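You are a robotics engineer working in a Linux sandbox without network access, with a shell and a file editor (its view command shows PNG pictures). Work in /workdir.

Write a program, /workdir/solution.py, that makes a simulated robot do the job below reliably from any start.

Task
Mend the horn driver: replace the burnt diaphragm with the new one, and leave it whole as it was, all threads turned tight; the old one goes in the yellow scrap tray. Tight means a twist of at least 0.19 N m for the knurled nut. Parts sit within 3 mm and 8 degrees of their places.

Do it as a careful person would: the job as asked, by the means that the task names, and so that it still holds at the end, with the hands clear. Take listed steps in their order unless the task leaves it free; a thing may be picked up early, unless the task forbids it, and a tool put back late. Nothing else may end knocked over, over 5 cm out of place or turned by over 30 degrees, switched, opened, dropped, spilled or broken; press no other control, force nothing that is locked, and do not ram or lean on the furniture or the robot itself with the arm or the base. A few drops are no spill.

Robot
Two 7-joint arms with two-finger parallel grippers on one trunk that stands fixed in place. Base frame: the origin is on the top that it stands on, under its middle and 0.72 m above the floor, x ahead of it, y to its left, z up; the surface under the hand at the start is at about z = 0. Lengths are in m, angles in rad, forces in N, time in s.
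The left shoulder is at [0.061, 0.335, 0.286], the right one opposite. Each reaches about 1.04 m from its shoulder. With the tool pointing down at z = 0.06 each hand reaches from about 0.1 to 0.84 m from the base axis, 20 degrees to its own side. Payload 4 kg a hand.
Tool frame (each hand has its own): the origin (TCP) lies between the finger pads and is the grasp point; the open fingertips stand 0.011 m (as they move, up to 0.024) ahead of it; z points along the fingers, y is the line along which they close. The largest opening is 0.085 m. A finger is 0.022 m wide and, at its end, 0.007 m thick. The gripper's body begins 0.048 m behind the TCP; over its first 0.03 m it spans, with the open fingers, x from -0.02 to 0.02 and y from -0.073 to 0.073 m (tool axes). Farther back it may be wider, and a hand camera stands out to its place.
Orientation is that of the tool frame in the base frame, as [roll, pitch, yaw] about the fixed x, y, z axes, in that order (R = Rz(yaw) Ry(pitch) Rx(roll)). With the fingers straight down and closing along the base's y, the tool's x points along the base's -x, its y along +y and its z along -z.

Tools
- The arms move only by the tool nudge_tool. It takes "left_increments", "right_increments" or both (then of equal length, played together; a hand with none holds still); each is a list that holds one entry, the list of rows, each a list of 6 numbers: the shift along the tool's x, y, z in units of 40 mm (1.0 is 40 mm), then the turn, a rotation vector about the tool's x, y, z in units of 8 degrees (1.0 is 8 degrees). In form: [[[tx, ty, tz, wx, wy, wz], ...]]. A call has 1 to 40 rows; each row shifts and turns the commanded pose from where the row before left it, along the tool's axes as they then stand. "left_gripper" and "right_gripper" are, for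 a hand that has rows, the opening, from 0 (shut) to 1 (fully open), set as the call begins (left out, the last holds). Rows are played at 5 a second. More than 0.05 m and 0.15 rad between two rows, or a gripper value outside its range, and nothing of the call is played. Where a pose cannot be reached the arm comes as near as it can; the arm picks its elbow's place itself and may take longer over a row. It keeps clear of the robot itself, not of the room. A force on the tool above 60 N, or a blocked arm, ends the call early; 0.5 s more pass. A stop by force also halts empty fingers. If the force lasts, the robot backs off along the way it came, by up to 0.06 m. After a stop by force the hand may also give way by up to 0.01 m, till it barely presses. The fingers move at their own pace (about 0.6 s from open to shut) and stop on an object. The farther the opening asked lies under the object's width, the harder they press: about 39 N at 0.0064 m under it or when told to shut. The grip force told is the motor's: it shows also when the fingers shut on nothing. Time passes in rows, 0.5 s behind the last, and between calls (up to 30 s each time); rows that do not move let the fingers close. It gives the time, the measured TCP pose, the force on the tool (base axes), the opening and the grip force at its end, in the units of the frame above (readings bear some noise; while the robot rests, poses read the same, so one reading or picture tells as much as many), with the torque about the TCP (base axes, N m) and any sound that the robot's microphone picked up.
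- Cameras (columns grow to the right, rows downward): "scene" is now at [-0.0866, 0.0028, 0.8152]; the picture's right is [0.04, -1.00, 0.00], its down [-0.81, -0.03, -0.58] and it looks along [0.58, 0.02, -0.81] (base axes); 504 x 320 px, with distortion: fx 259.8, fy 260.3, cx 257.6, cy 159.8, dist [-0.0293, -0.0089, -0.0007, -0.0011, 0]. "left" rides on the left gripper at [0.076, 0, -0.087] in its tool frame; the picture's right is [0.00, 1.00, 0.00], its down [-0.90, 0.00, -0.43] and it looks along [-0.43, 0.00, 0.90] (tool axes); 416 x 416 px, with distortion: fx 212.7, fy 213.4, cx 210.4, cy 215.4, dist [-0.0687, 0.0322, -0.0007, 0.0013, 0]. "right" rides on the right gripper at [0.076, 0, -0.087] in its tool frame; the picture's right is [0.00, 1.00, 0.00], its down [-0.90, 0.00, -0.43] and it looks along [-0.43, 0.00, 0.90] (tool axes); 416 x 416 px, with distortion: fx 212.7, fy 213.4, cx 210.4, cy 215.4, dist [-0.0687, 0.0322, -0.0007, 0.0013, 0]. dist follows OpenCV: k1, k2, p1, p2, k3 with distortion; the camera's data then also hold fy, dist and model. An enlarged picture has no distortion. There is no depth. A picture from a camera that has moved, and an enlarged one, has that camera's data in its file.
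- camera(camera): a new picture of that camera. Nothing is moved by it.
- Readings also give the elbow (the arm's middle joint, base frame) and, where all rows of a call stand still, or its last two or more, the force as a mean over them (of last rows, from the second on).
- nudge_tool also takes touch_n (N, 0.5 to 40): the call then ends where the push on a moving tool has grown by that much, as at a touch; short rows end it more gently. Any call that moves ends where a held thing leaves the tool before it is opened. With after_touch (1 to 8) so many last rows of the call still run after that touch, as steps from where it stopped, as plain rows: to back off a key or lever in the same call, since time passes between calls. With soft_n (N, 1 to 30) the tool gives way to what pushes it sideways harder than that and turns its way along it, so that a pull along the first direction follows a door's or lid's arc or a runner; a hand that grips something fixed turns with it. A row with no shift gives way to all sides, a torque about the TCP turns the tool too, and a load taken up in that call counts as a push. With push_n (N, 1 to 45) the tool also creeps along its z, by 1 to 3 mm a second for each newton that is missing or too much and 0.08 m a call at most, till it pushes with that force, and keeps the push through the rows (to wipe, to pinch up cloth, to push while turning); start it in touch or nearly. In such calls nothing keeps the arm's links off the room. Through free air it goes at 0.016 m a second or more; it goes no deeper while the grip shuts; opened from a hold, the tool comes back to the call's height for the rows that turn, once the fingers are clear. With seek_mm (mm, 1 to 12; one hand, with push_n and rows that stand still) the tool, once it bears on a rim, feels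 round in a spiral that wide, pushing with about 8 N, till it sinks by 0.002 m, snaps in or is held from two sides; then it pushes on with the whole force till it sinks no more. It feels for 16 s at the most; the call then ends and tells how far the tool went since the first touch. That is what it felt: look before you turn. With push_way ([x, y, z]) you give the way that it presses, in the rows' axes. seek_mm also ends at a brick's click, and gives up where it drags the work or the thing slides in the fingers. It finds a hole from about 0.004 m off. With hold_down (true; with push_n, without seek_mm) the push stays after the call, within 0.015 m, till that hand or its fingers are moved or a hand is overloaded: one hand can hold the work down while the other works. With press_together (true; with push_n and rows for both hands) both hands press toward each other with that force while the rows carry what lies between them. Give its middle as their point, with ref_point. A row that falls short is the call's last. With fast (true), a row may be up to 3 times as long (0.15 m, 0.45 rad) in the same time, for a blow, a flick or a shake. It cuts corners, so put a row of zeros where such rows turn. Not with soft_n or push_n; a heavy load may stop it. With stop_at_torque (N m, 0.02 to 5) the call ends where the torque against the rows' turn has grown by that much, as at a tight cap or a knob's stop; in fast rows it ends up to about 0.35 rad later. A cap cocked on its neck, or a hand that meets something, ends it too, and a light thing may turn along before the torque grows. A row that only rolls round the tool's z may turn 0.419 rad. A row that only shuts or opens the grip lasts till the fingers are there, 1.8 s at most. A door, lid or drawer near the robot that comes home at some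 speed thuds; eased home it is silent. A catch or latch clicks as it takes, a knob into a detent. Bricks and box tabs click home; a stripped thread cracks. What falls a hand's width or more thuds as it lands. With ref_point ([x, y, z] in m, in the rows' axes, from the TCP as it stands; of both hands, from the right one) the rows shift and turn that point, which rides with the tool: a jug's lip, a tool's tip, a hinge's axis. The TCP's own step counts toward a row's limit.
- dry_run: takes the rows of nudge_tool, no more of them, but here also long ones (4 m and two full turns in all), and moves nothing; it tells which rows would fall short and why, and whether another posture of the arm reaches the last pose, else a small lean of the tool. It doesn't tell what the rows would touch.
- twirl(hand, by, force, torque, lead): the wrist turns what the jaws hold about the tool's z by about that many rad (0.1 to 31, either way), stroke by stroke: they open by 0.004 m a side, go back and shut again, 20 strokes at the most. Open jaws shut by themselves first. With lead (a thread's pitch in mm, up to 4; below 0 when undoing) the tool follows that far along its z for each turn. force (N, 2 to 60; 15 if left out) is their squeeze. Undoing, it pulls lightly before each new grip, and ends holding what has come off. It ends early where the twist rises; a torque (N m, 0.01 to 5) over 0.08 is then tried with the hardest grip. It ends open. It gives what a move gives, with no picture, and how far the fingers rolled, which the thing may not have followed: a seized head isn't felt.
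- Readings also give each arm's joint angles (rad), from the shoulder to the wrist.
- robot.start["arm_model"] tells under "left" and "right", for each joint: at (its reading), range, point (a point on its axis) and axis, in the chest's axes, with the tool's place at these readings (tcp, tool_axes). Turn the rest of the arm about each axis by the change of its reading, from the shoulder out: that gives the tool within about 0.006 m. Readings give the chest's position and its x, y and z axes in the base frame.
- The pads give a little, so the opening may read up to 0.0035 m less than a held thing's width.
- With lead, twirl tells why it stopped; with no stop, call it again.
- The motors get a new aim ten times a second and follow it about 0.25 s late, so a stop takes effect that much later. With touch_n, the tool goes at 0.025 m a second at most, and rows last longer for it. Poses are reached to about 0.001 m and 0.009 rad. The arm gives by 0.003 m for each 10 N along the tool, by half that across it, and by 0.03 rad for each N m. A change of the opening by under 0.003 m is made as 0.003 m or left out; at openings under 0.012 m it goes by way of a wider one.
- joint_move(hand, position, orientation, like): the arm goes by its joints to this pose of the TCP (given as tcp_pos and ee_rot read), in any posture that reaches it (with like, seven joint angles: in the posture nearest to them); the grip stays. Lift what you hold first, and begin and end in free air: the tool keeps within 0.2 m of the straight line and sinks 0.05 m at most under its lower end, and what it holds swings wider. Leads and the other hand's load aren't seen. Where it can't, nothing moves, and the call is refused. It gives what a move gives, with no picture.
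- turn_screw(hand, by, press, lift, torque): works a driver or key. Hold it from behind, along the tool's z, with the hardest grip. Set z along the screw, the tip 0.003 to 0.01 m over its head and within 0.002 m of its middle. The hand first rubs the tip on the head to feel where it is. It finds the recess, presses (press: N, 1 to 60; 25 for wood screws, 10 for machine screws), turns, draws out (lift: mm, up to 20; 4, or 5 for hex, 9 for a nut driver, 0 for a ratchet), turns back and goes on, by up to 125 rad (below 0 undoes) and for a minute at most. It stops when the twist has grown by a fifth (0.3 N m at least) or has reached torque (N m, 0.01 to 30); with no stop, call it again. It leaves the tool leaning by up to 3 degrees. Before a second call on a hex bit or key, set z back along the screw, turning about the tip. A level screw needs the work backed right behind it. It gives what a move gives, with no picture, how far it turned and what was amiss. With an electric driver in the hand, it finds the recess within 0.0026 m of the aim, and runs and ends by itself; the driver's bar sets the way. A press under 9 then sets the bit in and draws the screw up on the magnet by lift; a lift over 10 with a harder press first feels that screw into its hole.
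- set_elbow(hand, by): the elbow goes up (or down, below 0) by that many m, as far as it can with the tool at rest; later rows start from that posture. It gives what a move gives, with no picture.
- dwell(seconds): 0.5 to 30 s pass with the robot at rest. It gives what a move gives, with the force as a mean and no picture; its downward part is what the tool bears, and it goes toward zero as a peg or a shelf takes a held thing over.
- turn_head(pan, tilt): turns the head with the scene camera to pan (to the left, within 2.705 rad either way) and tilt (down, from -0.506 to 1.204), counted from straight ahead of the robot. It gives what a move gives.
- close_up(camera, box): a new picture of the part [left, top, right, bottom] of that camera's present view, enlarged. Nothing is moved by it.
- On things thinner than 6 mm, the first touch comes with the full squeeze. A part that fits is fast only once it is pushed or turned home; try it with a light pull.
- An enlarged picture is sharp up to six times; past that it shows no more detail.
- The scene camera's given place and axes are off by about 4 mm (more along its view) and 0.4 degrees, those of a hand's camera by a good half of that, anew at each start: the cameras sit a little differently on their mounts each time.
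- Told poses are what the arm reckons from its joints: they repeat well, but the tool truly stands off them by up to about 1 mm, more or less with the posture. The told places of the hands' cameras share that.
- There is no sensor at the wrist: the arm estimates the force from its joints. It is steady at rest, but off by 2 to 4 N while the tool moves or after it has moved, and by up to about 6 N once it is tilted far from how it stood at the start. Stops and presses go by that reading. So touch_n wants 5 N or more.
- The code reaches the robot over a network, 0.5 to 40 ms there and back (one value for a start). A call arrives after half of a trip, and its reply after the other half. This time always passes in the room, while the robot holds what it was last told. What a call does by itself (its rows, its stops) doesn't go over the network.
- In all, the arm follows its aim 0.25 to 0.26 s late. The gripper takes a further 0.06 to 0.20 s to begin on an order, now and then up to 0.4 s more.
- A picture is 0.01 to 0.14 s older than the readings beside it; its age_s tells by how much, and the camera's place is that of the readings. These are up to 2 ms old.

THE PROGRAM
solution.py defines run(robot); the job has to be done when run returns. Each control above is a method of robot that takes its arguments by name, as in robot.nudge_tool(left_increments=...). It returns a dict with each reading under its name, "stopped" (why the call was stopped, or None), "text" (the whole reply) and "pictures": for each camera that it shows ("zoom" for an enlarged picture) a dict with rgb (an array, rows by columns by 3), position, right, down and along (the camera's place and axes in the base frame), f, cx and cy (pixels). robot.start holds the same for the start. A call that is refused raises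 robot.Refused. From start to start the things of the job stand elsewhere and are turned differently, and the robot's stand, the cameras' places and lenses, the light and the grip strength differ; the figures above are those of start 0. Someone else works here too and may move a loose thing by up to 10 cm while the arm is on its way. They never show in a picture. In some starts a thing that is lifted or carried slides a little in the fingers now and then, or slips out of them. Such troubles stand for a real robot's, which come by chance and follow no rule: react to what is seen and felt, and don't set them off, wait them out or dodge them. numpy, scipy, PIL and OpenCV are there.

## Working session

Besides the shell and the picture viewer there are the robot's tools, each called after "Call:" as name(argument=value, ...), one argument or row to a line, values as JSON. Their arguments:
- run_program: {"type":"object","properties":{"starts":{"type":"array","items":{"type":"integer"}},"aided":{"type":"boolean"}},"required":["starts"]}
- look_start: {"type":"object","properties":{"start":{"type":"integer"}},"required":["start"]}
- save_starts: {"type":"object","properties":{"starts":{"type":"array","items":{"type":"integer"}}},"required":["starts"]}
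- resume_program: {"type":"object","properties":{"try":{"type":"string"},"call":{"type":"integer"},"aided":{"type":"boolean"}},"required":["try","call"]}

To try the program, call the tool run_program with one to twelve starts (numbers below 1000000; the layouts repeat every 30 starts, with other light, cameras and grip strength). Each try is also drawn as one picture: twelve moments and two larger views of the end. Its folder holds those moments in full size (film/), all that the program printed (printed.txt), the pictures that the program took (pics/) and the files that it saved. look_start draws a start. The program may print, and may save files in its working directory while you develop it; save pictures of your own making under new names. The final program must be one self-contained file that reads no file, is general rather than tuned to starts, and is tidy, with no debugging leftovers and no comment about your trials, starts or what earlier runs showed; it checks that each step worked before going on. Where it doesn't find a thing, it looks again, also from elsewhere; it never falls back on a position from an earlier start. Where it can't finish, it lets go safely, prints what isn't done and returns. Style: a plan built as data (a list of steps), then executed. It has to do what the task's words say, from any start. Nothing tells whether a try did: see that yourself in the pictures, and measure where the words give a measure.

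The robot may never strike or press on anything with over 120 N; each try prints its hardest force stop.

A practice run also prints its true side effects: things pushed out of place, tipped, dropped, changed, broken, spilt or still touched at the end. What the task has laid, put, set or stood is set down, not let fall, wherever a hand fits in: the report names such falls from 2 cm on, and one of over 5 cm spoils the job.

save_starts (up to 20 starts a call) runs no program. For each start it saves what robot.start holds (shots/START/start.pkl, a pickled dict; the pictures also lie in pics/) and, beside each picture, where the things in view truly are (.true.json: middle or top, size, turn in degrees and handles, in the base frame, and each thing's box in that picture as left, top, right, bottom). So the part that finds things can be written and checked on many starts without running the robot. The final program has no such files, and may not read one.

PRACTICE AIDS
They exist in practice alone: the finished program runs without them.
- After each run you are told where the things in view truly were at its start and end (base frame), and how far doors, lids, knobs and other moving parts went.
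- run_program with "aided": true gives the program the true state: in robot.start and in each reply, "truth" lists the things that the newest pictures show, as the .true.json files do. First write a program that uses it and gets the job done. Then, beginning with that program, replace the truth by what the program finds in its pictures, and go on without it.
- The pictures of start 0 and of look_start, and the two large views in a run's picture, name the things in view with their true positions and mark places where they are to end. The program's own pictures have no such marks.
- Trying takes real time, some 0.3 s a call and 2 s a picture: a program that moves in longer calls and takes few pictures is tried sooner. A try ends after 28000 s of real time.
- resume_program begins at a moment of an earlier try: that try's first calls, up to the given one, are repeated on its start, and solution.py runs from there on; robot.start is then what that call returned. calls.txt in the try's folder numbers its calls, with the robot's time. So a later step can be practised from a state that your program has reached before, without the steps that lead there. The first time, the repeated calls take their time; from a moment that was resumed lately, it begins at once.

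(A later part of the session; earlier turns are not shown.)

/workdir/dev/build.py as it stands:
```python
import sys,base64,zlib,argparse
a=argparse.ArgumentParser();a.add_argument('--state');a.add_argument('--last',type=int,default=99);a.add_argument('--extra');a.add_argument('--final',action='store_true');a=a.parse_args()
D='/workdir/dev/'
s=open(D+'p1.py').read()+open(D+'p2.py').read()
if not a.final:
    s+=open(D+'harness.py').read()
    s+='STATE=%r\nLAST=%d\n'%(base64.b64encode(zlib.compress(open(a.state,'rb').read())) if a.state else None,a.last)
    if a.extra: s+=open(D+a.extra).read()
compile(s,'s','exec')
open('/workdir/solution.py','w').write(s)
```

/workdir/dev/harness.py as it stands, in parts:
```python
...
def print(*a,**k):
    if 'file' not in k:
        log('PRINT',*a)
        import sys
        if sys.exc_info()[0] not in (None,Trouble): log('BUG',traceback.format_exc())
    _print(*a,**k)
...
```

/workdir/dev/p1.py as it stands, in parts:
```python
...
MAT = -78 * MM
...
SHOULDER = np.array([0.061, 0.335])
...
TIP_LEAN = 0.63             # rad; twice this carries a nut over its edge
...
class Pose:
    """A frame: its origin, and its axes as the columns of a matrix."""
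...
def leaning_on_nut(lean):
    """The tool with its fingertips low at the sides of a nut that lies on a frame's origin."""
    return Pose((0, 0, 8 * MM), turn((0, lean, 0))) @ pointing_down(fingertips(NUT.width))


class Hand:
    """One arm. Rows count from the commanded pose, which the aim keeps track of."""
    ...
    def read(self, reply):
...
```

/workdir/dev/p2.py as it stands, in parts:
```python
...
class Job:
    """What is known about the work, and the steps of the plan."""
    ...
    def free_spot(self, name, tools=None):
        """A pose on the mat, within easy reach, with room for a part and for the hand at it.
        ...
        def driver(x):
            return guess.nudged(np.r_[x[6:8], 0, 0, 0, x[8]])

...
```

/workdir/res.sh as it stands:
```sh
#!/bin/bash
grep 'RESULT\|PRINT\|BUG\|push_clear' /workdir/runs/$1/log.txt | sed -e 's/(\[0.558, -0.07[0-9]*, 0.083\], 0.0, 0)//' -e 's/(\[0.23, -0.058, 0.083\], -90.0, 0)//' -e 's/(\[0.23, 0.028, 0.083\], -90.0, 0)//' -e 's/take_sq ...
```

Call:
run_program(
  starts=[29,13,11,15,7,19],
  aided=true,
)

```text
start 29: the program ran to its end; ended at 621 s after 372 calls; force stops 0; side effects: none; picture: runs/024_start29/film.png
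truly, at the start (base frame, m): diaphragm middle [0.248, 0.152, 0.019], turned -109.0 degrees; fibre spacer middle [0.23, -0.015, 0.064], turned -90.0 degrees; driver cover middle [0.23, -0.015, 0.081], turned -90.0 degrees; knurled nut middle [0.23, 0.028, 0.083], turned -90.0 degrees; knurled nut middle [0.23, -0.058, 0.083], turned -90.0 degrees; burnt diaphragm middle [0.23, -0.015, 0.059], turned -90.0 degrees; yellow scrap tray top [0.338, -0.14, 0.016], turned -90.0 degrees; driver leaflet middle [0.571, -0.031, 0.133], turned -94.0 degrees; scrap tray middle [0.338, -0.14, 0.024], turned -90.0 degrees; driver magnet middle [0.23, -0.015, 0.051], turned -90.0 degrees; driver job board middle [0.26, -0.015, 0.006], turned -90.0 degrees; yellow duster middle [0.401, -0.411, 0.017], its own corners [[0.402, -0.505, 0.001], [0.387, -0.399, 0.001], [0.468, -0.315, 0.001], [0.467, -0.492, 0.001]], 30% lying open; teal t-shirt middle [0.462, 0.362, 0.026], its own corners (two of the hem, then the upper outer ends) [[0.568, 0.31, 0.002], [0.474, 0.405, 0.002], [0.471, 0.374, 0.006], [0.506, 0.273, 0.001]], the middle of its top edge [0.396, 0.377, 0.004], 22% lying open
truly, at the end (base frame, m): diaphragm middle [0.204, 0.148, 0.019], turned 180.0 degrees; fibre spacer middle [0.23, -0.015, 0.064], turned -90.0 degrees; driver cover middle [0.23, -0.015, 0.081], turned -90.0 degrees; knurled nut middle [0.23, 0.028, 0.083], turned -90.0 degrees; knurled nut middle [0.346, 0.131, 0.019], turned 157.0 degrees; burnt diaphragm middle [0.23, -0.015, 0.059], turned -90.0 degrees; yellow scrap tray top [0.338, -0.14, 0.016], turned -90.0 degrees; driver magnet middle [0.23, -0.015, 0.051], turned -90.0 degrees; driver job board middle [0.26, -0.015, 0.006], turned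 -90.0 degrees; driver leaflet middle [0.571, -0.031, 0.133], turned -94.0 degrees; teal t-shirt middle [0.462, 0.362, 0.026], its own corners (two of the hem, then the upper outer ends) [[0.568, 0.31, 0.002], [0.474, 0.405, 0.002], [0.471, 0.374, 0.006], [0.506, 0.273, 0.001]], the middle of its top edge [0.396, 0.377, 0.004], 22% lying open; scrap tray middle [0.338, -0.14, 0.024], turned -90.0 degrees
take_squarely near nut: the near nut is not in the fingers
take_squarely near nut: the near nut is not in the fingers
take_squarely near nut: the near nut is not in the fingers
withdraw: the near nut is not in the fingers
finished; real 741

start 13: the program ran to its end; ended at 757 s after 422 calls; force stops 0; side effects: none; picture: runs/024_start13/film.png
truly, at the start (base frame, m): diaphragm middle [0.265, 0.168, 0.019], turned -122.0 degrees; fibre spacer middle [0.23, -0.015, 0.064], turned -90.0 degrees; driver cover middle [0.23, -0.015, 0.081], turned -90.0 degrees; knurled nut middle [0.23, 0.028, 0.083], turned -90.0 degrees; knurled nut middle [0.23, -0.058, 0.083], turned -90.0 degrees; burnt diaphragm middle [0.23, -0.015, 0.059], turned -90.0 degrees; yellow scrap tray top [0.338, -0.14, 0.016], turned -90.0 degrees; driver leaflet middle [0.557, -0.051, 0.133], turned -93.0 degrees; scrap tray middle [0.338, -0.14, 0.024], turned -90.0 degrees; driver magnet middle [0.23, -0.015, 0.051], turned -90.0 degrees; driver job board middle [0.26, -0.015, 0.006], turned -90.0 degrees; yellow duster middle [0.401, -0.411, 0.017], its own corners [[0.402, -0.505, 0.001], [0.387, -0.399, 0.001], [0.468, -0.315, 0.001], [0.467, -0.492, 0.001]], 30% lying open; teal t-shirt middle [0.462, 0.362, 0.026], its own corners (two of the hem, then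 the upper outer ends) [[0.568, 0.31, 0.002], [0.474, 0.405, 0.002], [0.471, 0.374, 0.006], [0.506, 0.273, 0.001]], the middle of its top edge [0.396, 0.377, 0.004], 22% lying open
truly, at the end (base frame, m): diaphragm middle [0.205, 0.147, 0.019], turned 180.0 degrees; fibre spacer middle [0.23, -0.015, 0.064], turned -90.0 degrees; driver cover middle [0.23, -0.015, 0.081], turned -90.0 degrees; knurled nut middle [0.23, 0.028, 0.083], turned -90.0 degrees; knurled nut middle [0.344, 0.146, 0.019], turned 13.0 degrees; burnt diaphragm middle [0.23, -0.015, 0.059], turned -90.0 degrees; yellow scrap tray top [0.338, -0.14, 0.016], turned -90.0 degrees; driver magnet middle [0.23, -0.015, 0.051], turned -90.0 degrees; driver job board middle [0.26, -0.015, 0.006], turned -90.0 degrees; driver leaflet middle [0.575, -0.053, 0.133], turned -93.0 degrees; teal t-shirt middle [0.462, 0.362, 0.026], its own corners (two of the hem, then the upper outer ends) [[0.568, 0.31, 0.002], [0.474, 0.405, 0.002], [0.471, 0.374, 0.006], [0.506, 0.273, 0.001]], the middle of its top edge [0.396, 0.377, 0.004], 22% lying open; scrap tray middle [0.338, -0.14, 0.024], turned -90.0 degrees
fetch new diaphragm: the fingers met something on the way to the new diaphragm
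fetch new diaphragm: the fingers met something on the way to the new diaphragm
fetch new diaphragm: the fingers met something on the way to the new diaphragm
take_squarely near nut: the near nut is not in the fingers
take_squarely near nut: the near nut is not in the fingers
finished; real 902

start 11: the program ran to its end; ended at 691 s after 390 calls; force stops 0; side effects: none; picture: runs/024_start11/film.png
truly, at the start (base frame, m): diaphragm middle [0.224, 0.16, 0.019], turned 6.0 degrees; fibre spacer middle [0.23, -0.015, 0.064], turned -90.0 degrees; driver cover middle [0.23, -0.015, 0.081], turned -90.0 degrees; knurled nut middle [0.23, 0.028, 0.083], turned -90.0 degrees; knurled nut middle [0.23, -0.058, 0.083], turned -90.0 degrees; burnt diaphragm middle [0.23, -0.015, 0.059], turned -90.0 degrees; yellow scrap tray top [0.338, -0.14, 0.016], turned -90.0 degrees; driver leaflet middle [0.568, -0.008, 0.133], turned -96.0 degrees; scrap tray middle [0.338, -0.14, 0.024], turned -90.0 degrees; teal t-shirt middle [0.463, 0.362, 0.026], its own corners (two of the hem, then the upper outer ends) [[0.569, 0.31, 0.002], [0.474, 0.405, 0.002], [0.471, 0.374, 0.006], [0.506, 0.273, 0.001]], the middle of its top edge [0.396, 0.377, 0.004], 22% lying open; driver magnet middle [0.23, -0.015, 0.051], turned -90.0 degrees; driver job board middle [0.26, -0.015, 0.006], turned -90.0 degrees; yellow duster middle [0.401, -0.411, 0.017], its own corners [[0.402, -0.505, 0.001], [0.387, -0.4, 0.001], [0.468, -0.315, 0.001], [0.466, -0.492, 0.001]], 30% lying open
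truly, at the end (base frame, m): diaphragm middle [0.204, 0.147, 0.019], turned 0.0 degrees; fibre spacer middle [0.23, -0.015, 0.064], turned -90.0 degrees; driver cover middle [0.23, -0.015, 0.081], turned -90.0 degrees; knurled nut middle [0.23, 0.028, 0.083], turned -90.0 degrees; knurled nut middle [0.344, 0.148, 0.019], turned 46.0 degrees; burnt diaphragm middle [0.23, -0.015, 0.059], turned -90.0 degrees; yellow scrap tray top [0.338, -0.14, 0.016], turned -90.0 degrees; driver magnet middle [0.23, -0.015, 0.051], turned -90.0 degrees; driver leaflet middle [0.569, -0.008, 0.133], turned -96.0 degrees; driver job board middle [0.26, -0.015, 0.006], turned -90.0 degrees; teal t-shirt middle [0.463, 0.362, 0.026], its own corners (two of the hem, then the upper outer ends) [[0.569, 0.31, 0.002], [0.474, 0.405, 0.002], [0.471, 0.374, 0.006], [0.506, 0.273, 0.001]], the middle of its top edge [0.396, 0.377, 0.004], 22% lying open; scrap tray middle [0.338, -0.14, 0.024], turned -90.0 degrees
fetch new diaphragm: the fingers met something on the way to the new diaphragm
finished; real 820

start 15: the program ran to its end; ended at 537 s after 318 calls; force stops 0; side effects: none; picture: runs/024_start15/film.png
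truly, at the start (base frame, m): diaphragm middle [0.241, 0.159, 0.019], turned 136.0 degrees; fibre spacer middle [0.23, -0.015, 0.064], turned -90.0 degrees; driver cover middle [0.23, -0.015, 0.081], turned -90.0 degrees; knurled nut middle [0.23, 0.028, 0.083], turned -90.0 degrees; knurled nut middle [0.23, -0.058, 0.083], turned -90.0 degrees; burnt diaphragm middle [0.23, -0.015, 0.059], turned -90.0 degrees; yellow scrap tray top [0.338, -0.14, 0.016], turned -90.0 degrees; driver leaflet middle [0.579, -0.027, 0.133], turned -94.0 degrees; scrap tray middle [0.338, -0.14, 0.024], turned -90.0 degrees; yellow duster middle [0.401, -0.411, 0.017], its own corners [[0.402, -0.505, 0.001], [0.387, -0.399, 0.001], [0.468, -0.315, 0.001], [0.467, -0.492, 0.001]], 30% lying open; teal t-shirt middle [0.462, 0.362, 0.026], its own corners (two of the hem, then the upper outer ends) [[0.568, 0.31, 0.002], [0.474, 0.405, 0.002], [0.471, 0.374, 0.006], [0.506, 0.273, 0.001]], the middle of its top edge [0.396, 0.377, 0.004], 22% lying open; driver magnet middle [0.23, -0.015, 0.051], turned -90.0 degrees; driver job board middle [0.26, -0.015, 0.006], turned -90.0 degrees
truly, at the end (base frame, m): diaphragm middle [0.256, 0.15, 0.019], turned -177.0 degrees; fibre spacer middle [0.23, -0.015, 0.064], turned -90.0 degrees; driver cover middle [0.23, -0.015, 0.081], turned -90.0 degrees; knurled nut middle [0.23, 0.028, 0.083], turned -90.0 degrees; knurled nut middle [0.346, 0.147, 0.019], turned 46.0 degrees; burnt diaphragm middle [0.23, -0.015, 0.059], turned -90.0 degrees; yellow scrap tray top [0.338, -0.14, 0.016], turned -90.0 degrees; driver magnet middle [0.23, -0.015, 0.051], turned -90.0 degrees; driver job board middle [0.26, -0.015, 0.006], turned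 -90.0 degrees; driver leaflet middle [0.579, -0.027, 0.133], turned -94.0 degrees; teal t-shirt middle [0.462, 0.362, 0.026], its own corners (two of the hem, then the upper outer ends) [[0.568, 0.31, 0.002], [0.474, 0.405, 0.002], [0.471, 0.374, 0.006], [0.506, 0.273, 0.001]], the middle of its top edge [0.396, 0.377, 0.004], 22% lying open; scrap tray middle [0.338, -0.14, 0.024], turned -90.0 degrees
take_squarely near nut: the near nut is not in the fingers
finished; real 668

start 7: the program ran to its end; ended at 675 s after 393 calls; force stops 0; side effects: none; picture: runs/024_start7/film.png
truly, at the start (base frame, m): diaphragm middle [0.344, 0.068, 0.019], turned 174.0 degrees; fibre spacer middle [0.515, -0.07, 0.064], turned 0.0 degrees; driver cover middle [0.515, -0.07, 0.081], turned 0.0 degrees; knurled nut middle [0.472, -0.07, 0.083], turned 0.0 degrees; knurled nut middle [0.558, -0.07, 0.083], turned 0.0 degrees; burnt diaphragm middle [0.515, -0.07, 0.059], turned 0.0 degrees; yellow scrap tray top [0.64, 0.038, 0.016], turned 0.0 degrees; driver leaflet middle [0.56, 0.264, 0.133], turned -1.0 degrees; driver magnet middle [0.515, -0.07, 0.051], turned 0.0 degrees; driver job board middle [0.515, -0.04, 0.006], turned 0.0 degrees; scrap tray middle [0.64, 0.038, 0.024], turned 0.0 degrees; teal t-shirt middle [0.138, 0.162, 0.026], its own corners (two of the hem, then the upper outer ends) [[0.19, 0.268, 0.002], [0.095, 0.174, 0.002], [0.126, 0.171, 0.006], [0.227, 0.206, 0.001]], the middle of its top edge [0.123, 0.096, 0.004], 22% lying open
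truly, at the end (base frame, m): diaphragm middle [0.353, -0.093, 0.019], turned -90.0 degrees; fibre spacer middle [0.515, -0.071, 0.064], turned 0.0 degrees; driver cover middle [0.515, -0.071, 0.081], turned 0.0 degrees; knurled nut middle [0.356, 0.048, 0.019], turned 79.0 degrees; knurled nut middle [0.558, -0.071, 0.083], turned 0.0 degrees; burnt diaphragm middle [0.515, -0.071, 0.059], turned 0.0 degrees; yellow scrap tray top [0.64, 0.038, 0.016], turned 0.0 degrees; driver magnet middle [0.515, -0.071, 0.051], turned 0.0 degrees; driver job board middle [0.515, -0.04, 0.006], turned 0.0 degrees; driver leaflet middle [0.561, 0.268, 0.133], turned -1.0 degrees; teal t-shirt middle [0.138, 0.162, 0.026], its own corners (two of the hem, then the upper outer ends) [[0.19, 0.268, 0.002], [0.095, 0.174, 0.002], [0.126, 0.171, 0.006], [0.227, 0.206, 0.001]], the middle of its top edge [0.123, 0.096, 0.004], 22% lying open; scrap tray middle [0.64, 0.038, 0.024], turned 0.0 degrees
fetch new diaphragm: the fingers met something on the way to the new diaphragm
finished; real 846

start 19: the program ran to its end; ended at 631 s after 333 calls; force stops 0; side effects: hd nut is still touched; picture: runs/024_start19/film.png
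truly, at the start (base frame, m): diaphragm middle [0.401, 0.013, 0.019], turned 76.0 degrees; fibre spacer middle [0.515, -0.07, 0.064], turned 0.0 degrees; driver cover middle [0.515, -0.07, 0.081], turned 0.0 degrees; knurled nut middle [0.472, -0.07, 0.083], turned 0.0 degrees; knurled nut middle [0.558, -0.07, 0.083], turned 0.0 degrees; burnt diaphragm middle [0.515, -0.07, 0.059], turned 0.0 degrees; yellow scrap tray top [0.64, 0.038, 0.016], turned 0.0 degrees; driver magnet middle [0.515, -0.07, 0.051], turned 0.0 degrees; driver leaflet middle [0.537, 0.263, 0.133], turned 6.0 degrees; driver job board middle [0.515, -0.04, 0.006], turned 0.0 degrees; teal t-shirt middle [0.138, 0.162, 0.026], its own corners (two of the hem, then the upper outer ends) [[0.19, 0.268, 0.002], [0.095, 0.174, 0.002], [0.126, 0.171, 0.006], [0.227, 0.206, 0.001]], the middle of its top edge [0.123, 0.096, 0.004], 22% lying open
truly, at the end (base frame, m): diaphragm middle [0.354, -0.043, 0.019], turned 90.0 degrees; fibre spacer middle [0.515, -0.07, 0.064], turned 0.0 degrees; driver cover middle [0.515, -0.07, 0.081], turned 0.0 degrees; knurled nut middle [0.345, 0.046, 0.106], turned -113.0 degrees; knurled nut middle [0.558, -0.07, 0.083], turned 0.0 degrees; burnt diaphragm middle [0.515, -0.07, 0.059], turned 0.0 degrees; yellow scrap tray top [0.64, 0.038, 0.016], turned 0.0 degrees; driver job board middle [0.515, -0.04, 0.006], turned 0.0 degrees; driver magnet middle [0.515, -0.07, 0.051], turned 0.0 degrees; teal t-shirt middle [0.138, 0.162, 0.026], its own corners (two of the hem, then the upper outer ends) [[0.19, 0.268, 0.002], [0.095, 0.174, 0.002], [0.126, 0.171, 0.006], [0.227, 0.206, 0.001]], the middle of its top edge [0.123, 0.096, 0.004], 22% lying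 open; driver leaflet middle [0.54, 0.278, 0.133], turned 3.0 degrees; scrap tray middle [0.64, 0.038, 0.024], turned 0.0 degrees
hem new diaphragm edge: something lies where the new diaphragm was to go
hem new diaphragm edge: something lies where the new diaphragm was to go
hem new diaphragm edge: something lies where the new diaphragm was to go
fetch new diaphragm: the fingers met something on the way to the new diaphragm
take_squarely near nut: there is no room on the mat for the near nut
take_squarely near nut: there is no room on the mat for the near nut
take_squarely near nut: there is no room on the mat for the near nut
take_squarely near nut: there is no room on the mat for the near nut
take_squarely near nut: there is no room on the mat for the near nut
take_squarely near nut: there is no room on the mat for the near nut
take_squarely near nut: there is no room on the mat for the near nut
take_squarely near nut: there is no room on the mat for the near nut
finished; real 866
```

```bash
cd /workdir; ./res.sh 024_start19 | head -14; cat > dev/t12.py <<'E'
import sys,pickle,numpy as np,time
src=open('/workdir/dev/p1.py').read()+open('/workdir/dev/p2.py').read(); exec(src)
def unflat(o):
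    if isinstance(o,tuple) and o[0]=='P': return Pose(*o[1:])
    if isinstance(o,list): return [unflat(v) for v in o]
    if isinstance(o,dict): return {k:unflat(v) for k,v in o.items()}
    return o
class O: pass
def load(run,i):
    d=unflat(pickle.load(open(f'/workdir/runs/{run}/state_{i:02d}.pkl','rb')))
    job=Job(None); job.__dict__.update(d['job']); h=Hand.__new__(Hand); h.sign=-1; h.shoulder=SHOULDER*[1,-1]; job.hand=h
    job.eye=O(); job.eye.offset=Pose((.076,0,-.087)); return job
if __name__=='__main__':
    rng=np.random.default_rng(0)
    tools=[leaning_on_nut(-TIP_LEAN),leaning_on_nut(TIP_LEAN)]
    for run,i in (('024_start19',3),('023_start0',10),('023_start13',10),('017_start1',10),('017_start3',10)):
        job=load(run,i); out=[]
        print(run,np.round(job.mat.min(0)[:2]*1000),np.round(job.mat.max(0)[:2]*1000))
        s=1 if abs(job.driver.yaw)<.5 else -1
        for k in range(10):
            if k: job.places['near nut']=job.driver@Pose((s*rng.uniform(-.19,-.07),s*rng.uniform(-.05,.14),MAT+.014))
            t=time.time()
            try: p=job.free_spot('far nut',tools); out.append('(%d,%d,%d)'%(*(p.at[:2]*1000),np.degrees(p.yaw)))
            except Trouble: out.append('FAIL')
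        print(*out,'%.1fs'%(time.time()-t))
E
python3 dev/t12.py
```

```text
#133 199s PRINT hem new diaphragm edge: something lies where the new diaphragm was to go
#153 233s PRINT hem new diaphragm edge: something lies where the new diaphragm was to go
#172 264s PRINT hem new diaphragm edge: something lies where the new diaphragm was to go
#199 311s RESULT hem True
#206 326s   push_clear new diaphragm (434.4 121.4 6.8 y1.3 t0.3,2.8) -> None 
#210 334s PRINT fetch new diaphragm: the fingers met something on the way to the new diaphragm
#216 349s   push_clear new diaphragm (422.2 133.7 6.1 y0.9 t1.0,0.4) -> None 
#230 376s RESULT fetch True
#237 389s RESULT nut True [([0.345, 0.045, 0.104], 70.0, 1), ]
#243 399s RESULT dropped [([0.418, -0.025, 0.019], 67.0, 180), ]
#256 419s PRINT there is no room on the mat for the near nut
#267 451s PRINT there is no room on the mat for the near nut
#278 482s PRINT there is no room on the mat for the near nut
#289 511s PRINT there is no room on the mat for the near nut
024_start19 [-200.  -94.] [198. 154.]
(364,-113,-45) (364,-113,-45) FAIL (364,-113,-45) (364,-113,-45) (364,-113,-45) (354,-103,-45) (354,-123,-45) (354,-123,-45) (364,-113,-45) 5.8s
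023_start0 [-200.  -92.] [196. 154.]
(385,-2,45) (385,17,-134) (385,-2,45) (345,-42,90) (375,17,45) (385,-2,45) (345,-42,90) (375,17,45) (355,-42,90) (375,17,45) 5.9s
023_start13 [-198. -154.] [200.  94.]
(354,-13,90) (354,-13,90) (354,-13,90) (354,-13,90) (354,-13,90) (354,-13,90) (354,-13,90) (354,-13,90) (354,-13,90) (354,-13,90) 5.2s
017_start1 [-202.  -96.] [200. 156.]
(392,-6,-134) (392,-6,-134) (352,-37,-89) (392,-6,-134) (392,-6,-134) (382,22,135) (363,-117,-44) (392,-6,-134) (392,-6,-134) (382,-7,45) 5.2s
017_start3 [-200.  -94.] [198. 156.]
(384,-3,-135) (354,-33,-90) (365,36,44) (384,-3,44) (384,6,-135) (375,26,44) (354,-33,-90) (354,-43,89) (384,-3,44) (354,-43,89) 5.4s
```

```bash
cd /workdir/dev; python3 build.py --final; cd ..; wc solution.py; awk 'length>118{print FILENAME":"NR": "length}' solution.py; python3 - <<'E'
import ast,re
s=open('/workdir/solution.py').read(); t=ast.parse(s)
names=set()
for n in ast.walk(t):
    if isinstance(n,(ast.FunctionDef,ast.ClassDef)): names.add(n.name)
    if isinstance(n,ast.Attribute) and isinstance(n.ctx,ast.Store): names.add(n.attr)
for n in t.body:
    if isinstance(n,ast.Assign): names|={x.id for x in n.targets}
print([n for n in names if len(re.findall(r'\b'+n+r'\b',s))<2])
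for f in ast.walk(t):
    if isinstance(f,ast.FunctionDef):
        st={x.id for x in ast.walk(f) if isinstance(x,ast.Name) and isinstance(x.ctx,ast.Store)}|{a.arg for a in f.args.args}
        ld={x.id for x in ast.walk(f) if isinstance(x,ast.Name) and isinstance(x.ctx,ast.Load)}
        if st-ld-{'_','self'}: print(f.name,st-ld)
E
```

```text
 1297  7317 61404 solution.py
['__matmul__', '__call__']
```

Call:
run_program(
  starts=[1022,2045,3069,4120,5171,6222,7305,8417,9558,10609,11720,12831],
)

```text
start 1022: the program ran to its end; ended at 826 s after 517 calls; force stops 0; side effects: none; picture: runs/025_start1022/film.png
truly, at the start (base frame, m): diaphragm middle [0.391, 0.073, 0.019], turned 97.0 degrees; fibre spacer middle [0.515, -0.07, 0.064], turned 0.0 degrees; driver cover middle [0.515, -0.07, 0.081], turned 0.0 degrees; knurled nut middle [0.472, -0.07, 0.083], turned 0.0 degrees; knurled nut middle [0.558, -0.07, 0.083], turned 0.0 degrees; burnt diaphragm middle [0.515, -0.07, 0.059], turned 0.0 degrees; yellow scrap tray top [0.64, 0.038, 0.016], turned 0.0 degrees; driver magnet middle [0.515, -0.07, 0.051], turned 0.0 degrees; driver job board middle [0.515, -0.04, 0.006], turned 0.0 degrees; driver leaflet middle [0.526, 0.271, 0.133], turned -6.0 degrees; scrap tray middle [0.64, 0.038, 0.024], turned 0.0 degrees; teal t-shirt middle [0.138, 0.162, 0.026], its own corners (two of the hem, then the upper outer ends) [[0.19, 0.268, 0.002], [0.095, 0.174, 0.002], [0.126, 0.171, 0.006], [0.227, 0.206, 0.001]], the middle of its top edge [0.123, 0.096, 0.004], 22% lying open
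truly, at the end (base frame, m): diaphragm middle [0.514, -0.071, 0.059], turned 180.0 degrees; fibre spacer middle [0.515, -0.071, 0.064], turned -1.0 degrees; driver cover middle [0.514, -0.071, 0.081], turned -1.0 degrees; knurled nut middle [0.472, -0.071, 0.083], turned 12.0 degrees; knurled nut middle [0.558, -0.072, 0.083], turned 16.0 degrees; burnt diaphragm middle [0.643, 0.038, 0.023], turned -180.0 degrees; yellow scrap tray top [0.64, 0.037, 0.016], turned 0.0 degrees; driver magnet middle [0.515, -0.071, 0.051], turned 0.0 degrees; driver job board middle [0.515, -0.041, 0.006], turned 0.0 degrees; scrap tray middle [0.64, 0.037, 0.024], turned 0.0 degrees; driver leaflet middle [0.526, 0.271, 0.133], turned -6.0 degrees
The driver is mended and the burnt diaphragm is in the scrap tray.

start 2045: the program ran to its end; ended at 846 s after 519 calls; force stops 0; side effects: none; picture: runs/025_start2045/film.png
truly, at the start (base frame, m): diaphragm middle [0.401, -0.016, 0.019], turned 86.0 degrees; fibre spacer middle [0.515, -0.07, 0.064], turned 0.0 degrees; driver cover middle [0.515, -0.07, 0.081], turned 0.0 degrees; knurled nut middle [0.472, -0.07, 0.083], turned 0.0 degrees; knurled nut middle [0.558, -0.07, 0.083], turned 0.0 degrees; burnt diaphragm middle [0.515, -0.07, 0.059], turned 0.0 degrees; yellow scrap tray top [0.64, 0.038, 0.016], turned 0.0 degrees; driver magnet middle [0.515, -0.07, 0.051], turned 0.0 degrees; driver leaflet middle [0.549, 0.268, 0.133], turned -6.0 degrees; driver job board middle [0.515, -0.04, 0.006], turned 0.0 degrees; teal t-shirt middle [0.138, 0.162, 0.026], its own corners (two of the hem, then the upper outer ends) [[0.19, 0.268, 0.002], [0.095, 0.174, 0.002], [0.126, 0.171, 0.006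], [0.227, 0.206, 0.001]], the middle of its top edge [0.123, 0.096, 0.004], 22% lying open
truly, at the end (base frame, m): diaphragm middle [0.515, -0.071, 0.059], turned 0.0 degrees; fibre spacer middle [0.514, -0.07, 0.064], turned 0.0 degrees; driver cover middle [0.513, -0.07, 0.081], turned 0.0 degrees; knurled nut middle [0.471, -0.07, 0.083], turned -14.0 degrees; knurled nut middle [0.557, -0.071, 0.083], turned 18.0 degrees; burnt diaphragm middle [0.639, 0.04, 0.023], turned 1.0 degrees; yellow scrap tray top [0.64, 0.038, 0.016], turned 0.0 degrees; driver magnet middle [0.514, -0.071, 0.051], turned 0.0 degrees; driver job board middle [0.515, -0.04, 0.006], turned 0.0 degrees; scrap tray middle [0.64, 0.038, 0.024], turned 0.0 degrees; driver leaflet middle [0.549, 0.268, 0.133], turned -6.0 degrees
The driver is mended and the burnt diaphragm is in the scrap tray.

start 3069: the program ran to its end; ended at 858 s after 523 calls; force stops 0; side effects: none; picture: runs/025_start3069/film.png
truly, at the start (base frame, m): diaphragm middle [0.322, -0.053, 0.019], turned 16.0 degrees; fibre spacer middle [0.515, -0.07, 0.064], turned 0.0 degrees; driver cover middle [0.515, -0.07, 0.081], turned 0.0 degrees; knurled nut middle [0.472, -0.07, 0.083], turned 0.0 degrees; knurled nut middle [0.558, -0.07, 0.083], turned 0.0 degrees; burnt diaphragm middle [0.515, -0.07, 0.059], turned 0.0 degrees; yellow scrap tray top [0.64, 0.038, 0.016], turned 0.0 degrees; driver magnet middle [0.515, -0.07, 0.051], turned 0.0 degrees; driver job board middle [0.515, -0.04, 0.006], turned 0.0 degrees; driver leaflet middle [0.542, 0.26, 0.133], turned -4.0 degrees; scrap tray middle [0.64, 0.038, 0.024], turned 0.0 degrees; teal t-shirt middle [0.138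, 0.162, 0.026], its own corners (two of the hem, then the upper outer ends) [[0.19, 0.268, 0.002], [0.095, 0.174, 0.002], [0.126, 0.171, 0.006], [0.227, 0.206, 0.001]], the middle of its top edge [0.123, 0.096, 0.004], 22% lying open
truly, at the end (base frame, m): diaphragm middle [0.515, -0.07, 0.059], turned 0.0 degrees; fibre spacer middle [0.515, -0.071, 0.064], turned 180.0 degrees; driver cover middle [0.514, -0.071, 0.081], turned 0.0 degrees; knurled nut middle [0.472, -0.071, 0.083], turned -21.0 degrees; knurled nut middle [0.558, -0.071, 0.083], turned 10.0 degrees; burnt diaphragm middle [0.642, 0.039, 0.023], turned 180.0 degrees; yellow scrap tray top [0.64, 0.037, 0.016], turned 0.0 degrees; driver magnet middle [0.515, -0.071, 0.051], turned 0.0 degrees; driver job board middle [0.515, -0.04, 0.006], turned 0.0 degrees; scrap tray middle [0.64, 0.037, 0.024], turned 0.0 degrees; driver leaflet middle [0.542, 0.26, 0.133], turned -4.0 degrees
put_on spacer: the fingers met something on the way to the spacer
The driver is mended and the burnt diaphragm is in the scrap tray.

start 4120: the program ran to its end; ended at 818 s after 506 calls; force stops 0; side effects: none; picture: runs/025_start4120/film.png
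truly, at the start (base frame, m): diaphragm middle [0.326, -0.04, 0.019], turned -175.0 degrees; fibre spacer middle [0.515, -0.07, 0.064], turned 0.0 degrees; driver cover middle [0.515, -0.07, 0.081], turned 0.0 degrees; knurled nut middle [0.472, -0.07, 0.083], turned 0.0 degrees; knurled nut middle [0.558, -0.07, 0.083], turned 0.0 degrees; burnt diaphragm middle [0.515, -0.07, 0.059], turned 0.0 degrees; yellow scrap tray top [0.64, 0.038, 0.016], turned 0.0 degrees; driver leaflet middle [0.542, 0.273, 0.133], turned -4.0 degrees; driver magnet middle [0.515, -0.07, 0.051], turned 0.0 degrees; driver job board middle [0.515, -0.04, 0.006], turned 0.0 degrees; scrap tray middle [0.64, 0.038, 0.024], turned 0.0 degrees; teal t-shirt middle [0.138, 0.162, 0.026], its own corners (two of the hem, then the upper outer ends) [[0.19, 0.268, 0.002], [0.095, 0.174, 0.002], [0.126, 0.171, 0.006], [0.227, 0.206, 0.001]], the middle of its top edge [0.123, 0.096, 0.004], 22% lying open
truly, at the end (base frame, m): diaphragm middle [0.515, -0.071, 0.059], turned 179.0 degrees; fibre spacer middle [0.515, -0.071, 0.064], turned -1.0 degrees; driver cover middle [0.515, -0.071, 0.081], turned 0.0 degrees; knurled nut middle [0.472, -0.071, 0.083], turned -7.0 degrees; knurled nut middle [0.558, -0.071, 0.083], turned 12.0 degrees; burnt diaphragm middle [0.64, 0.037, 0.023], turned 0.0 degrees; yellow scrap tray top [0.64, 0.037, 0.016], turned 0.0 degrees; driver magnet middle [0.515, -0.071, 0.051], turned 0.0 degrees; driver job board middle [0.515, -0.041, 0.006], turned 0.0 degrees; scrap tray middle [0.64, 0.037, 0.024], turned 0.0 degrees; driver leaflet middle [0.542, 0.273, 0.133], turned -4.0 degrees
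The driver is mended and the burnt diaphragm is in the scrap tray.

start 5171: the program ran to its end; ended at 844 s after 508 calls; force stops 0; side effects: none; picture: runs/025_start5171/film.png
truly, at the start (base frame, m): diaphragm middle [0.224, 0.16, 0.019], turned 6.0 degrees; fibre spacer middle [0.23, -0.015, 0.064], turned -90.0 degrees; driver cover middle [0.23, -0.015, 0.081], turned -90.0 degrees; knurled nut middle [0.23, 0.028, 0.083], turned -90.0 degrees; knurled nut middle [0.23, -0.058, 0.083], turned -90.0 degrees; burnt diaphragm middle [0.23, -0.015, 0.059], turned -90.0 degrees; yellow scrap tray top [0.338, -0.14, 0.016], turned -90.0 degrees; scrap tray middle [0.338, -0.14, 0.024], turned -90.0 degrees; driver leaflet middle [0.568, -0.008, 0.133], turned -96.0 degrees; teal t-shirt middle [0.463, 0.362, 0.026], its own corners (two of the hem, then the upper outer ends) [[0.569, 0.31, 0.002], [0.474, 0.405, 0.002], [0.471, 0.374, 0.006], [0.506, 0.273, 0.001]], the middle of its top edge [0.396, 0.377, 0.004], 22% lying open; yellow duster middle [0.401, -0.411, 0.017], its own corners [[0.402, -0.505, 0.001], [0.387, -0.4, 0.001], [0.468, -0.315, 0.001], [0.466, -0.492, 0.001]], 30% lying open; driver magnet middle [0.23, -0.015, 0.051], turned -90.0 degrees; driver job board middle [0.26, -0.015, 0.006], turned -90.0 degrees
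truly, at the end (base frame, m): diaphragm middle [0.23, -0.016, 0.059], turned 90.0 degrees; fibre spacer middle [0.231, -0.016, 0.064], turned -90.0 degrees; driver cover middle [0.231, -0.015, 0.081], turned -90.0 degrees; knurled nut middle [0.23, 0.028, 0.083], turned -105.0 degrees; knurled nut middle [0.23, -0.058, 0.083], turned -158.0 degrees; burnt diaphragm middle [0.339, -0.142, 0.023], turned -89.0 degrees; yellow scrap tray top [0.338, -0.14, 0.016], turned -90.0 degrees; driver magnet middle [0.23, -0.015, 0.051], turned -90.0 degrees; driver job board middle [0.26, -0.015, 0.006], turned -90.0 degrees; scrap tray middle [0.338, -0.14, 0.024], turned -90.0 degrees; driver leaflet middle [0.568, -0.008, 0.133], turned -96.0 degrees; teal t-shirt middle [0.463, 0.362, 0.026], its own corners (two of the hem, then the upper outer ends) [[0.569, 0.31, 0.002], [0.474, 0.405, 0.002], [0.471, 0.374, 0.006], [0.506, 0.273, 0.001]], the middle of its top edge [0.396, 0.377, 0.004], 22% lying open
The driver is mended and the burnt diaphragm is in the scrap tray.

start 6222: the program ran to its end; ended at 818 s after 518 calls; force stops 0; side effects: none; picture: runs/025_start6222/film.png
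truly, at the start (base frame, m): diaphragm middle [0.355, -0.005, 0.019], turned 49.0 degrees; fibre spacer middle [0.515, -0.07, 0.064], turned 0.0 degrees; driver cover middle [0.515, -0.07, 0.081], turned 0.0 degrees; knurled nut middle [0.472, -0.07, 0.083], turned 0.0 degrees; knurled nut middle [0.558, -0.07, 0.083], turned 0.0 degrees; burnt diaphragm middle [0.515, -0.07, 0.059], turned 0.0 degrees; yellow scrap tray top [0.64, 0.038, 0.016], turned 0.0 degrees; driver leaflet middle [0.505, 0.26, 0.133], turned 1.0 degrees; driver magnet middle [0.515, -0.07, 0.051], turned 0.0 degrees; driver job board middle [0.515, -0.04, 0.006], turned 0.0 degrees; scrap tray middle [0.64, 0.038, 0.024], turned 0.0 degrees; teal t-shirt middle [0.138, 0.162, 0.026], its own corners (two of the hem, then the upper outer ends) [[0.19, 0.268, 0.002], [0.095, 0.174, 0.002], [0.126, 0.171, 0.006], [0.227, 0.206, 0.001]], the middle of its top edge [0.123, 0.096, 0.004], 22% lying open
truly, at the end (base frame, m): diaphragm middle [0.515, -0.072, 0.059], turned 0.0 degrees; fibre spacer middle [0.514, -0.071, 0.064], turned 0.0 degrees; driver cover middle [0.515, -0.071, 0.081], turned 0.0 degrees; knurled nut middle [0.472, -0.071, 0.083], turned 11.0 degrees; knurled nut middle [0.558, -0.071, 0.083], turned 8.0 degrees; burnt diaphragm middle [0.642, 0.037, 0.023], turned 0.0 degrees; yellow scrap tray top [0.64, 0.037, 0.016], turned 0.0 degrees; driver magnet middle [0.515, -0.071, 0.051], turned 0.0 degrees; driver job board middle [0.515, -0.041, 0.006], turned 0.0 degrees; scrap tray middle [0.64, 0.037, 0.024], turned 0.0 degrees; driver leaflet middle [0.505, 0.26, 0.133], turned 1.0 degrees
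The driver is mended and the burnt diaphragm is in the scrap tray.

start 7305: the program ran to its end; ended at 843 s after 513 calls; force stops 0; side effects: none; picture: runs/025_start7305/film.png
truly, at the start (base frame, m): diaphragm middle [0.241, 0.159, 0.019], turned 136.0 degrees; fibre spacer middle [0.23, -0.015, 0.064], turned -90.0 degrees; driver cover middle [0.23, -0.015, 0.081], turned -90.0 degrees; knurled nut middle [0.23, 0.028, 0.083], turned -90.0 degrees; knurled nut middle [0.23, -0.058, 0.083], turned -90.0 degrees; burnt diaphragm middle [0.23, -0.015, 0.059], turned -90.0 degrees; yellow scrap tray top [0.338, -0.14, 0.016], turned -90.0 degrees; driver leaflet middle [0.579, -0.027, 0.133], turned -94.0 degrees; teal t-shirt middle [0.462, 0.362, 0.026], its own corners (two of the hem, then the upper outer ends) [[0.568, 0.31, 0.002], [0.474, 0.405, 0.002], [0.471, 0.374, 0.006], [0.506, 0.273, 0.001]], the middle of its top edge [0.396, 0.377, 0.004], 22% lying open; scrap tray middle [0.338, -0.14, 0.024], turned -90.0 degrees; yellow duster middle [0.401, -0.411, 0.017], its own corners [[0.402, -0.505, 0.001], [0.387, -0.399, 0.001], [0.468, -0.315, 0.001], [0.467, -0.492, 0.001]], 30% lying open; driver magnet middle [0.23, -0.015, 0.051], turned -90.0 degrees; driver job board middle [0.26, -0.015, 0.006], turned -90.0 degrees
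truly, at the end (base frame, m): diaphragm middle [0.229, -0.016, 0.059], turned -90.0 degrees; fibre spacer middle [0.23, -0.016, 0.064], turned -91.0 degrees; driver cover middle [0.229, -0.016, 0.081], turned -90.0 degrees; knurled nut middle [0.23, 0.028, 0.083], turned -76.0 degrees; knurled nut middle [0.229, -0.058, 0.083], turned -14.0 degrees; burnt diaphragm middle [0.339, -0.141, 0.023], turned -90.0 degrees; yellow scrap tray top [0.338, -0.14, 0.016], turned -90.0 degrees; driver magnet middle [0.23, -0.015, 0.051], turned -90.0 degrees; driver job board middle [0.26, -0.015, 0.006], turned -90.0 degrees; scrap tray middle [0.338, -0.14, 0.024], turned -90.0 degrees; driver leaflet middle [0.579, -0.027, 0.133], turned -94.0 degrees; teal t-shirt middle [0.462, 0.362, 0.026], its own corners (two of the hem, then the upper outer ends) [[0.568, 0.31, 0.002], [0.474, 0.405, 0.002], [0.471, 0.374, 0.006], [0.506, 0.273, 0.001]], the middle of its top edge [0.396, 0.377, 0.004], 22% lying open
The driver is mended and the burnt diaphragm is in the scrap tray.

start 8417: the program ran to its end; ended at 113 s after 95 calls; force stops 0; side effects: none; picture: runs/025_start8417/film.png
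truly, at the start (base frame, m): diaphragm middle [0.361, -0.087, 0.019], turned 120.0 degrees; fibre spacer middle [0.515, -0.07, 0.064], turned 0.0 degrees; driver cover middle [0.515, -0.07, 0.081], turned 0.0 degrees; knurled nut middle [0.472, -0.07, 0.083], turned 0.0 degrees; knurled nut middle [0.558, -0.07, 0.083], turned 0.0 degrees; burnt diaphragm middle [0.515, -0.07, 0.059], turned 0.0 degrees; yellow scrap tray top [0.64, 0.038, 0.016], turned 0.0 degrees; driver leaflet middle [0.517, 0.266, 0.133], turned -4.0 degrees; driver magnet middle [0.515, -0.07, 0.051], turned 0.0 degrees; teal t-shirt middle [0.138, 0.162, 0.026], its own corners (two of the hem, then the upper outer ends) [[0.19, 0.268, 0.002], [0.095, 0.174, 0.002], [0.126, 0.171, 0.006], [0.227, 0.206, 0.001]], the middle of its top edge [0.123, 0.096, 0.004], 22% lying open; driver job board middle [0.515, -0.04, 0.006], turned 0.0 degrees; scrap tray middle [0.64, 0.038, 0.024], turned 0.0 degrees
truly, at the end (base frame, m): diaphragm middle [0.361, -0.087, 0.019], turned 120.0 degrees; fibre spacer middle [0.515, -0.07, 0.064], turned 0.0 degrees; driver cover middle [0.515, -0.07, 0.081], turned 0.0 degrees; knurled nut middle [0.472, -0.07, 0.083], turned 0.0 degrees; knurled nut middle [0.558, -0.07, 0.083], turned 0.0 degrees; burnt diaphragm middle [0.515, -0.07, 0.059], turned 0.0 degrees; yellow scrap tray top [0.64, 0.038, 0.016], turned 0.0 degrees; driver magnet middle [0.515, -0.07, 0.051], turned 0.0 degrees; driver job board middle [0.515, -0.04, 0.006], turned 0.0 degrees; scrap tray middle [0.64, 0.038, 0.024], turned 0.0 degrees; driver leaflet middle [0.517, 0.266, 0.133], turned -4.0 degrees
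calibrate: the nuts can't be made out from close by
calibrate: the nuts can't be made out from close by
calibrate: the nuts can't be made out from close by
calibrate: the nuts can't be made out from close by
calibrate: the nuts can't be made out from close by
calibrate: the nuts can't be made out from close by
calibrate: the nuts can't be made out from close by
calibrate: the nuts can't be made out from close by
Not done: calibrate; lay_aside near nut; lay_aside far nut; lay_aside cover; lay_aside spacer; scrap burnt diaphragm; put_on new diaphragm; put_on spacer; put_on cover; screw_on far nut; screw_on near nut; tighten far nut; tighten near nut; withdraw

start 9558: the program ran to its end; ended at 847 s after 517 calls; force stops 0; side effects: none; picture: runs/025_start9558/film.png
truly, at the start (base frame, m): diaphragm middle [0.356, 0.087, 0.019], turned -62.0 degrees; fibre spacer middle [0.515, -0.07, 0.064], turned 0.0 degrees; driver cover middle [0.515, -0.07, 0.081], turned 0.0 degrees; knurled nut middle [0.472, -0.07, 0.083], turned 0.0 degrees; knurled nut middle [0.558, -0.07, 0.083], turned 0.0 degrees; burnt diaphragm middle [0.515, -0.07, 0.059], turned 0.0 degrees; yellow scrap tray top [0.64, 0.038, 0.016], turned 0.0 degrees; driver leaflet middle [0.542, 0.268, 0.133], turned 0.0 degrees; driver magnet middle [0.515, -0.07, 0.051], turned 0.0 degrees; driver job board middle [0.515, -0.04, 0.006], turned 0.0 degrees; scrap tray middle [0.64, 0.038, 0.024], turned 0.0 degrees
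truly, at the end (base frame, m): diaphragm middle [0.514, -0.072, 0.059], turned -1.0 degrees; fibre spacer middle [0.514, -0.072, 0.064], turned -1.0 degrees; driver cover middle [0.514, -0.072, 0.081], turned -1.0 degrees; knurled nut middle [0.472, -0.071, 0.083], turned 10.0 degrees; knurled nut middle [0.558, -0.072, 0.083], turned 11.0 degrees; burnt diaphragm middle [0.641, 0.039, 0.023], turned 0.0 degrees; yellow scrap tray top [0.64, 0.038, 0.016], turned 0.0 degrees; driver magnet middle [0.515, -0.072, 0.051], turned -1.0 degrees; driver job board middle [0.515, -0.041, 0.006], turned 0.0 degrees; scrap tray middle [0.64, 0.038, 0.024], turned 0.0 degrees; driver leaflet middle [0.542, 0.268, 0.133], turned 0.0 degrees
The driver is mended and the burnt diaphragm is in the scrap tray.

start 10609: the program ran to its end; ended at 850 s after 524 calls; force stops 0; side effects: none; picture: runs/025_start10609/film.png
truly, at the start (base frame, m): diaphragm middle [0.401, 0.013, 0.019], turned 76.0 degrees; fibre spacer middle [0.515, -0.07, 0.064], turned 0.0 degrees; driver cover middle [0.515, -0.07, 0.081], turned 0.0 degrees; knurled nut middle [0.472, -0.07, 0.083], turned 0.0 degrees; knurled nut middle [0.558, -0.07, 0.083], turned 0.0 degrees; burnt diaphragm middle [0.515, -0.07, 0.059], turned 0.0 degrees; yellow scrap tray top [0.64, 0.038, 0.016], turned 0.0 degrees; driver leaflet middle [0.537, 0.263, 0.133], turned 6.0 degrees; driver magnet middle [0.515, -0.07, 0.051], turned 0.0 degrees; driver job board middle [0.515, -0.04, 0.006], turned 0.0 degrees; scrap tray middle [0.64, 0.038, 0.024], turned 0.0 degrees; teal t-shirt middle [0.138, 0.162, 0.026], its own corners (two of the hem, then the upper outer ends) [[0.19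, 0.268, 0.002], [0.095, 0.174, 0.002], [0.126, 0.171, 0.006], [0.227, 0.206, 0.001]], the middle of its top edge [0.123, 0.096, 0.004], 22% lying open
truly, at the end (base frame, m): diaphragm middle [0.516, -0.07, 0.059], turned 0.0 degrees; fibre spacer middle [0.515, -0.069, 0.064], turned -1.0 degrees; driver cover middle [0.514, -0.07, 0.081], turned 0.0 degrees; knurled nut middle [0.472, -0.07, 0.083], turned 11.0 degrees; knurled nut middle [0.558, -0.07, 0.083], turned 11.0 degrees; burnt diaphragm middle [0.643, 0.038, 0.023], turned 0.0 degrees; yellow scrap tray top [0.64, 0.038, 0.016], turned 0.0 degrees; driver magnet middle [0.515, -0.07, 0.051], turned 0.0 degrees; driver job board middle [0.515, -0.04, 0.006], turned 0.0 degrees; scrap tray middle [0.64, 0.038, 0.024], turned 0.0 degrees; driver leaflet middle [0.537, 0.263, 0.133], turned 6.0 degrees
The driver is mended and the burnt diaphragm is in the scrap tray.

start 11720: the program ran to its end; ended at 848 s after 524 calls; force stops 0; side effects: none; picture: runs/025_start11720/film.png
truly, at the start (base frame, m): diaphragm middle [0.358, 0.013, 0.019], turned 69.0 degrees; fibre spacer middle [0.515, -0.07, 0.064], turned 0.0 degrees; driver cover middle [0.515, -0.07, 0.081], turned 0.0 degrees; knurled nut middle [0.472, -0.07, 0.083], turned 0.0 degrees; knurled nut middle [0.558, -0.07, 0.083], turned 0.0 degrees; burnt diaphragm middle [0.515, -0.07, 0.059], turned 0.0 degrees; yellow scrap tray top [0.64, 0.038, 0.016], turned 0.0 degrees; driver leaflet middle [0.531, 0.262, 0.133], turned 3.0 degrees; driver magnet middle [0.515, -0.07, 0.051], turned 0.0 degrees; driver job board middle [0.515, -0.04, 0.006], turned 0.0 degrees; scrap tray middle [0.64, 0.038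, 0.024], turned 0.0 degrees; teal t-shirt middle [0.138, 0.162, 0.026], its own corners (two of the hem, then the upper outer ends) [[0.19, 0.268, 0.002], [0.095, 0.174, 0.002], [0.126, 0.171, 0.006], [0.227, 0.206, 0.001]], the middle of its top edge [0.123, 0.096, 0.004], 22% lying open
truly, at the end (base frame, m): diaphragm middle [0.515, -0.07, 0.059], turned 0.0 degrees; fibre spacer middle [0.514, -0.071, 0.064], turned 0.0 degrees; driver cover middle [0.515, -0.071, 0.081], turned 0.0 degrees; knurled nut middle [0.472, -0.071, 0.083], turned 50.0 degrees; knurled nut middle [0.558, -0.071, 0.083], turned 12.0 degrees; burnt diaphragm middle [0.641, 0.039, 0.023], turned 0.0 degrees; yellow scrap tray top [0.64, 0.038, 0.016], turned 0.0 degrees; driver magnet middle [0.515, -0.071, 0.051], turned 0.0 degrees; driver job board middle [0.515, -0.041, 0.006], turned 0.0 degrees; scrap tray middle [0.64, 0.038, 0.024], turned 0.0 degrees; driver leaflet middle [0.531, 0.262, 0.133], turned 3.0 degrees
lay_aside near nut: the near nut is not in the fingers
put_on cover: the cover is not in the fingers
screw_on near nut: the near nut is not in the fingers
The driver is mended and the burnt diaphragm is in the scrap tray.

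start 12831: the program ran to its end; ended at 847 s after 523 calls; force stops 0; side effects: none; picture: runs/025_start12831/film.png
truly, at the start (base frame, m): diaphragm middle [0.464, 0.091, 0.019], turned 94.0 degrees; fibre spacer middle [0.515, -0.07, 0.064], turned 0.0 degrees; driver cover middle [0.515, -0.07, 0.081], turned 0.0 degrees; knurled nut middle [0.472, -0.07, 0.083], turned 0.0 degrees; knurled nut middle [0.558, -0.07, 0.083], turned 0.0 degrees; burnt diaphragm middle [0.515, -0.07, 0.059], turned 0.0 degrees; yellow scrap tray top [0.64, 0.038, 0.016], turned 0.0 degrees; driver leaflet middle [0.535, 0.289, 0.133], turned 0.0 degrees; driver magnet middle [0.515, -0.07, 0.051], turned 0.0 degrees; driver job board middle [0.515, -0.04, 0.006], turned 0.0 degrees; scrap tray middle [0.64, 0.038, 0.024], turned 0.0 degrees; teal t-shirt middle [0.138, 0.162, 0.026], its own corners (two of the hem, then the upper outer ends) [[0.19, 0.268, 0.002], [0.095, 0.174, 0.002], [0.126, 0.171, 0.006], [0.227, 0.206, 0.001]], the middle of its top edge [0.123, 0.096, 0.004], 22% lying open
truly, at the end (base frame, m): diaphragm middle [0.515, -0.072, 0.059], turned 180.0 degrees; fibre spacer middle [0.515, -0.071, 0.064], turned 0.0 degrees; driver cover middle [0.514, -0.071, 0.081], turned 0.0 degrees; knurled nut middle [0.472, -0.071, 0.083], turned 12.0 degrees; knurled nut middle [0.558, -0.071, 0.083], turned 14.0 degrees; burnt diaphragm middle [0.642, 0.038, 0.023], turned 0.0 degrees; yellow scrap tray top [0.64, 0.037, 0.016], turned 0.0 degrees; driver magnet middle [0.515, -0.071, 0.051], turned 0.0 degrees; driver job board middle [0.515, -0.041, 0.006], turned 0.0 degrees; scrap tray middle [0.64, 0.037, 0.024], turned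 0.0 degrees; driver leaflet middle [0.535, 0.289, 0.133], turned 0.0 degrees
The driver is mended and the burnt diaphragm is in the scrap tray.
```

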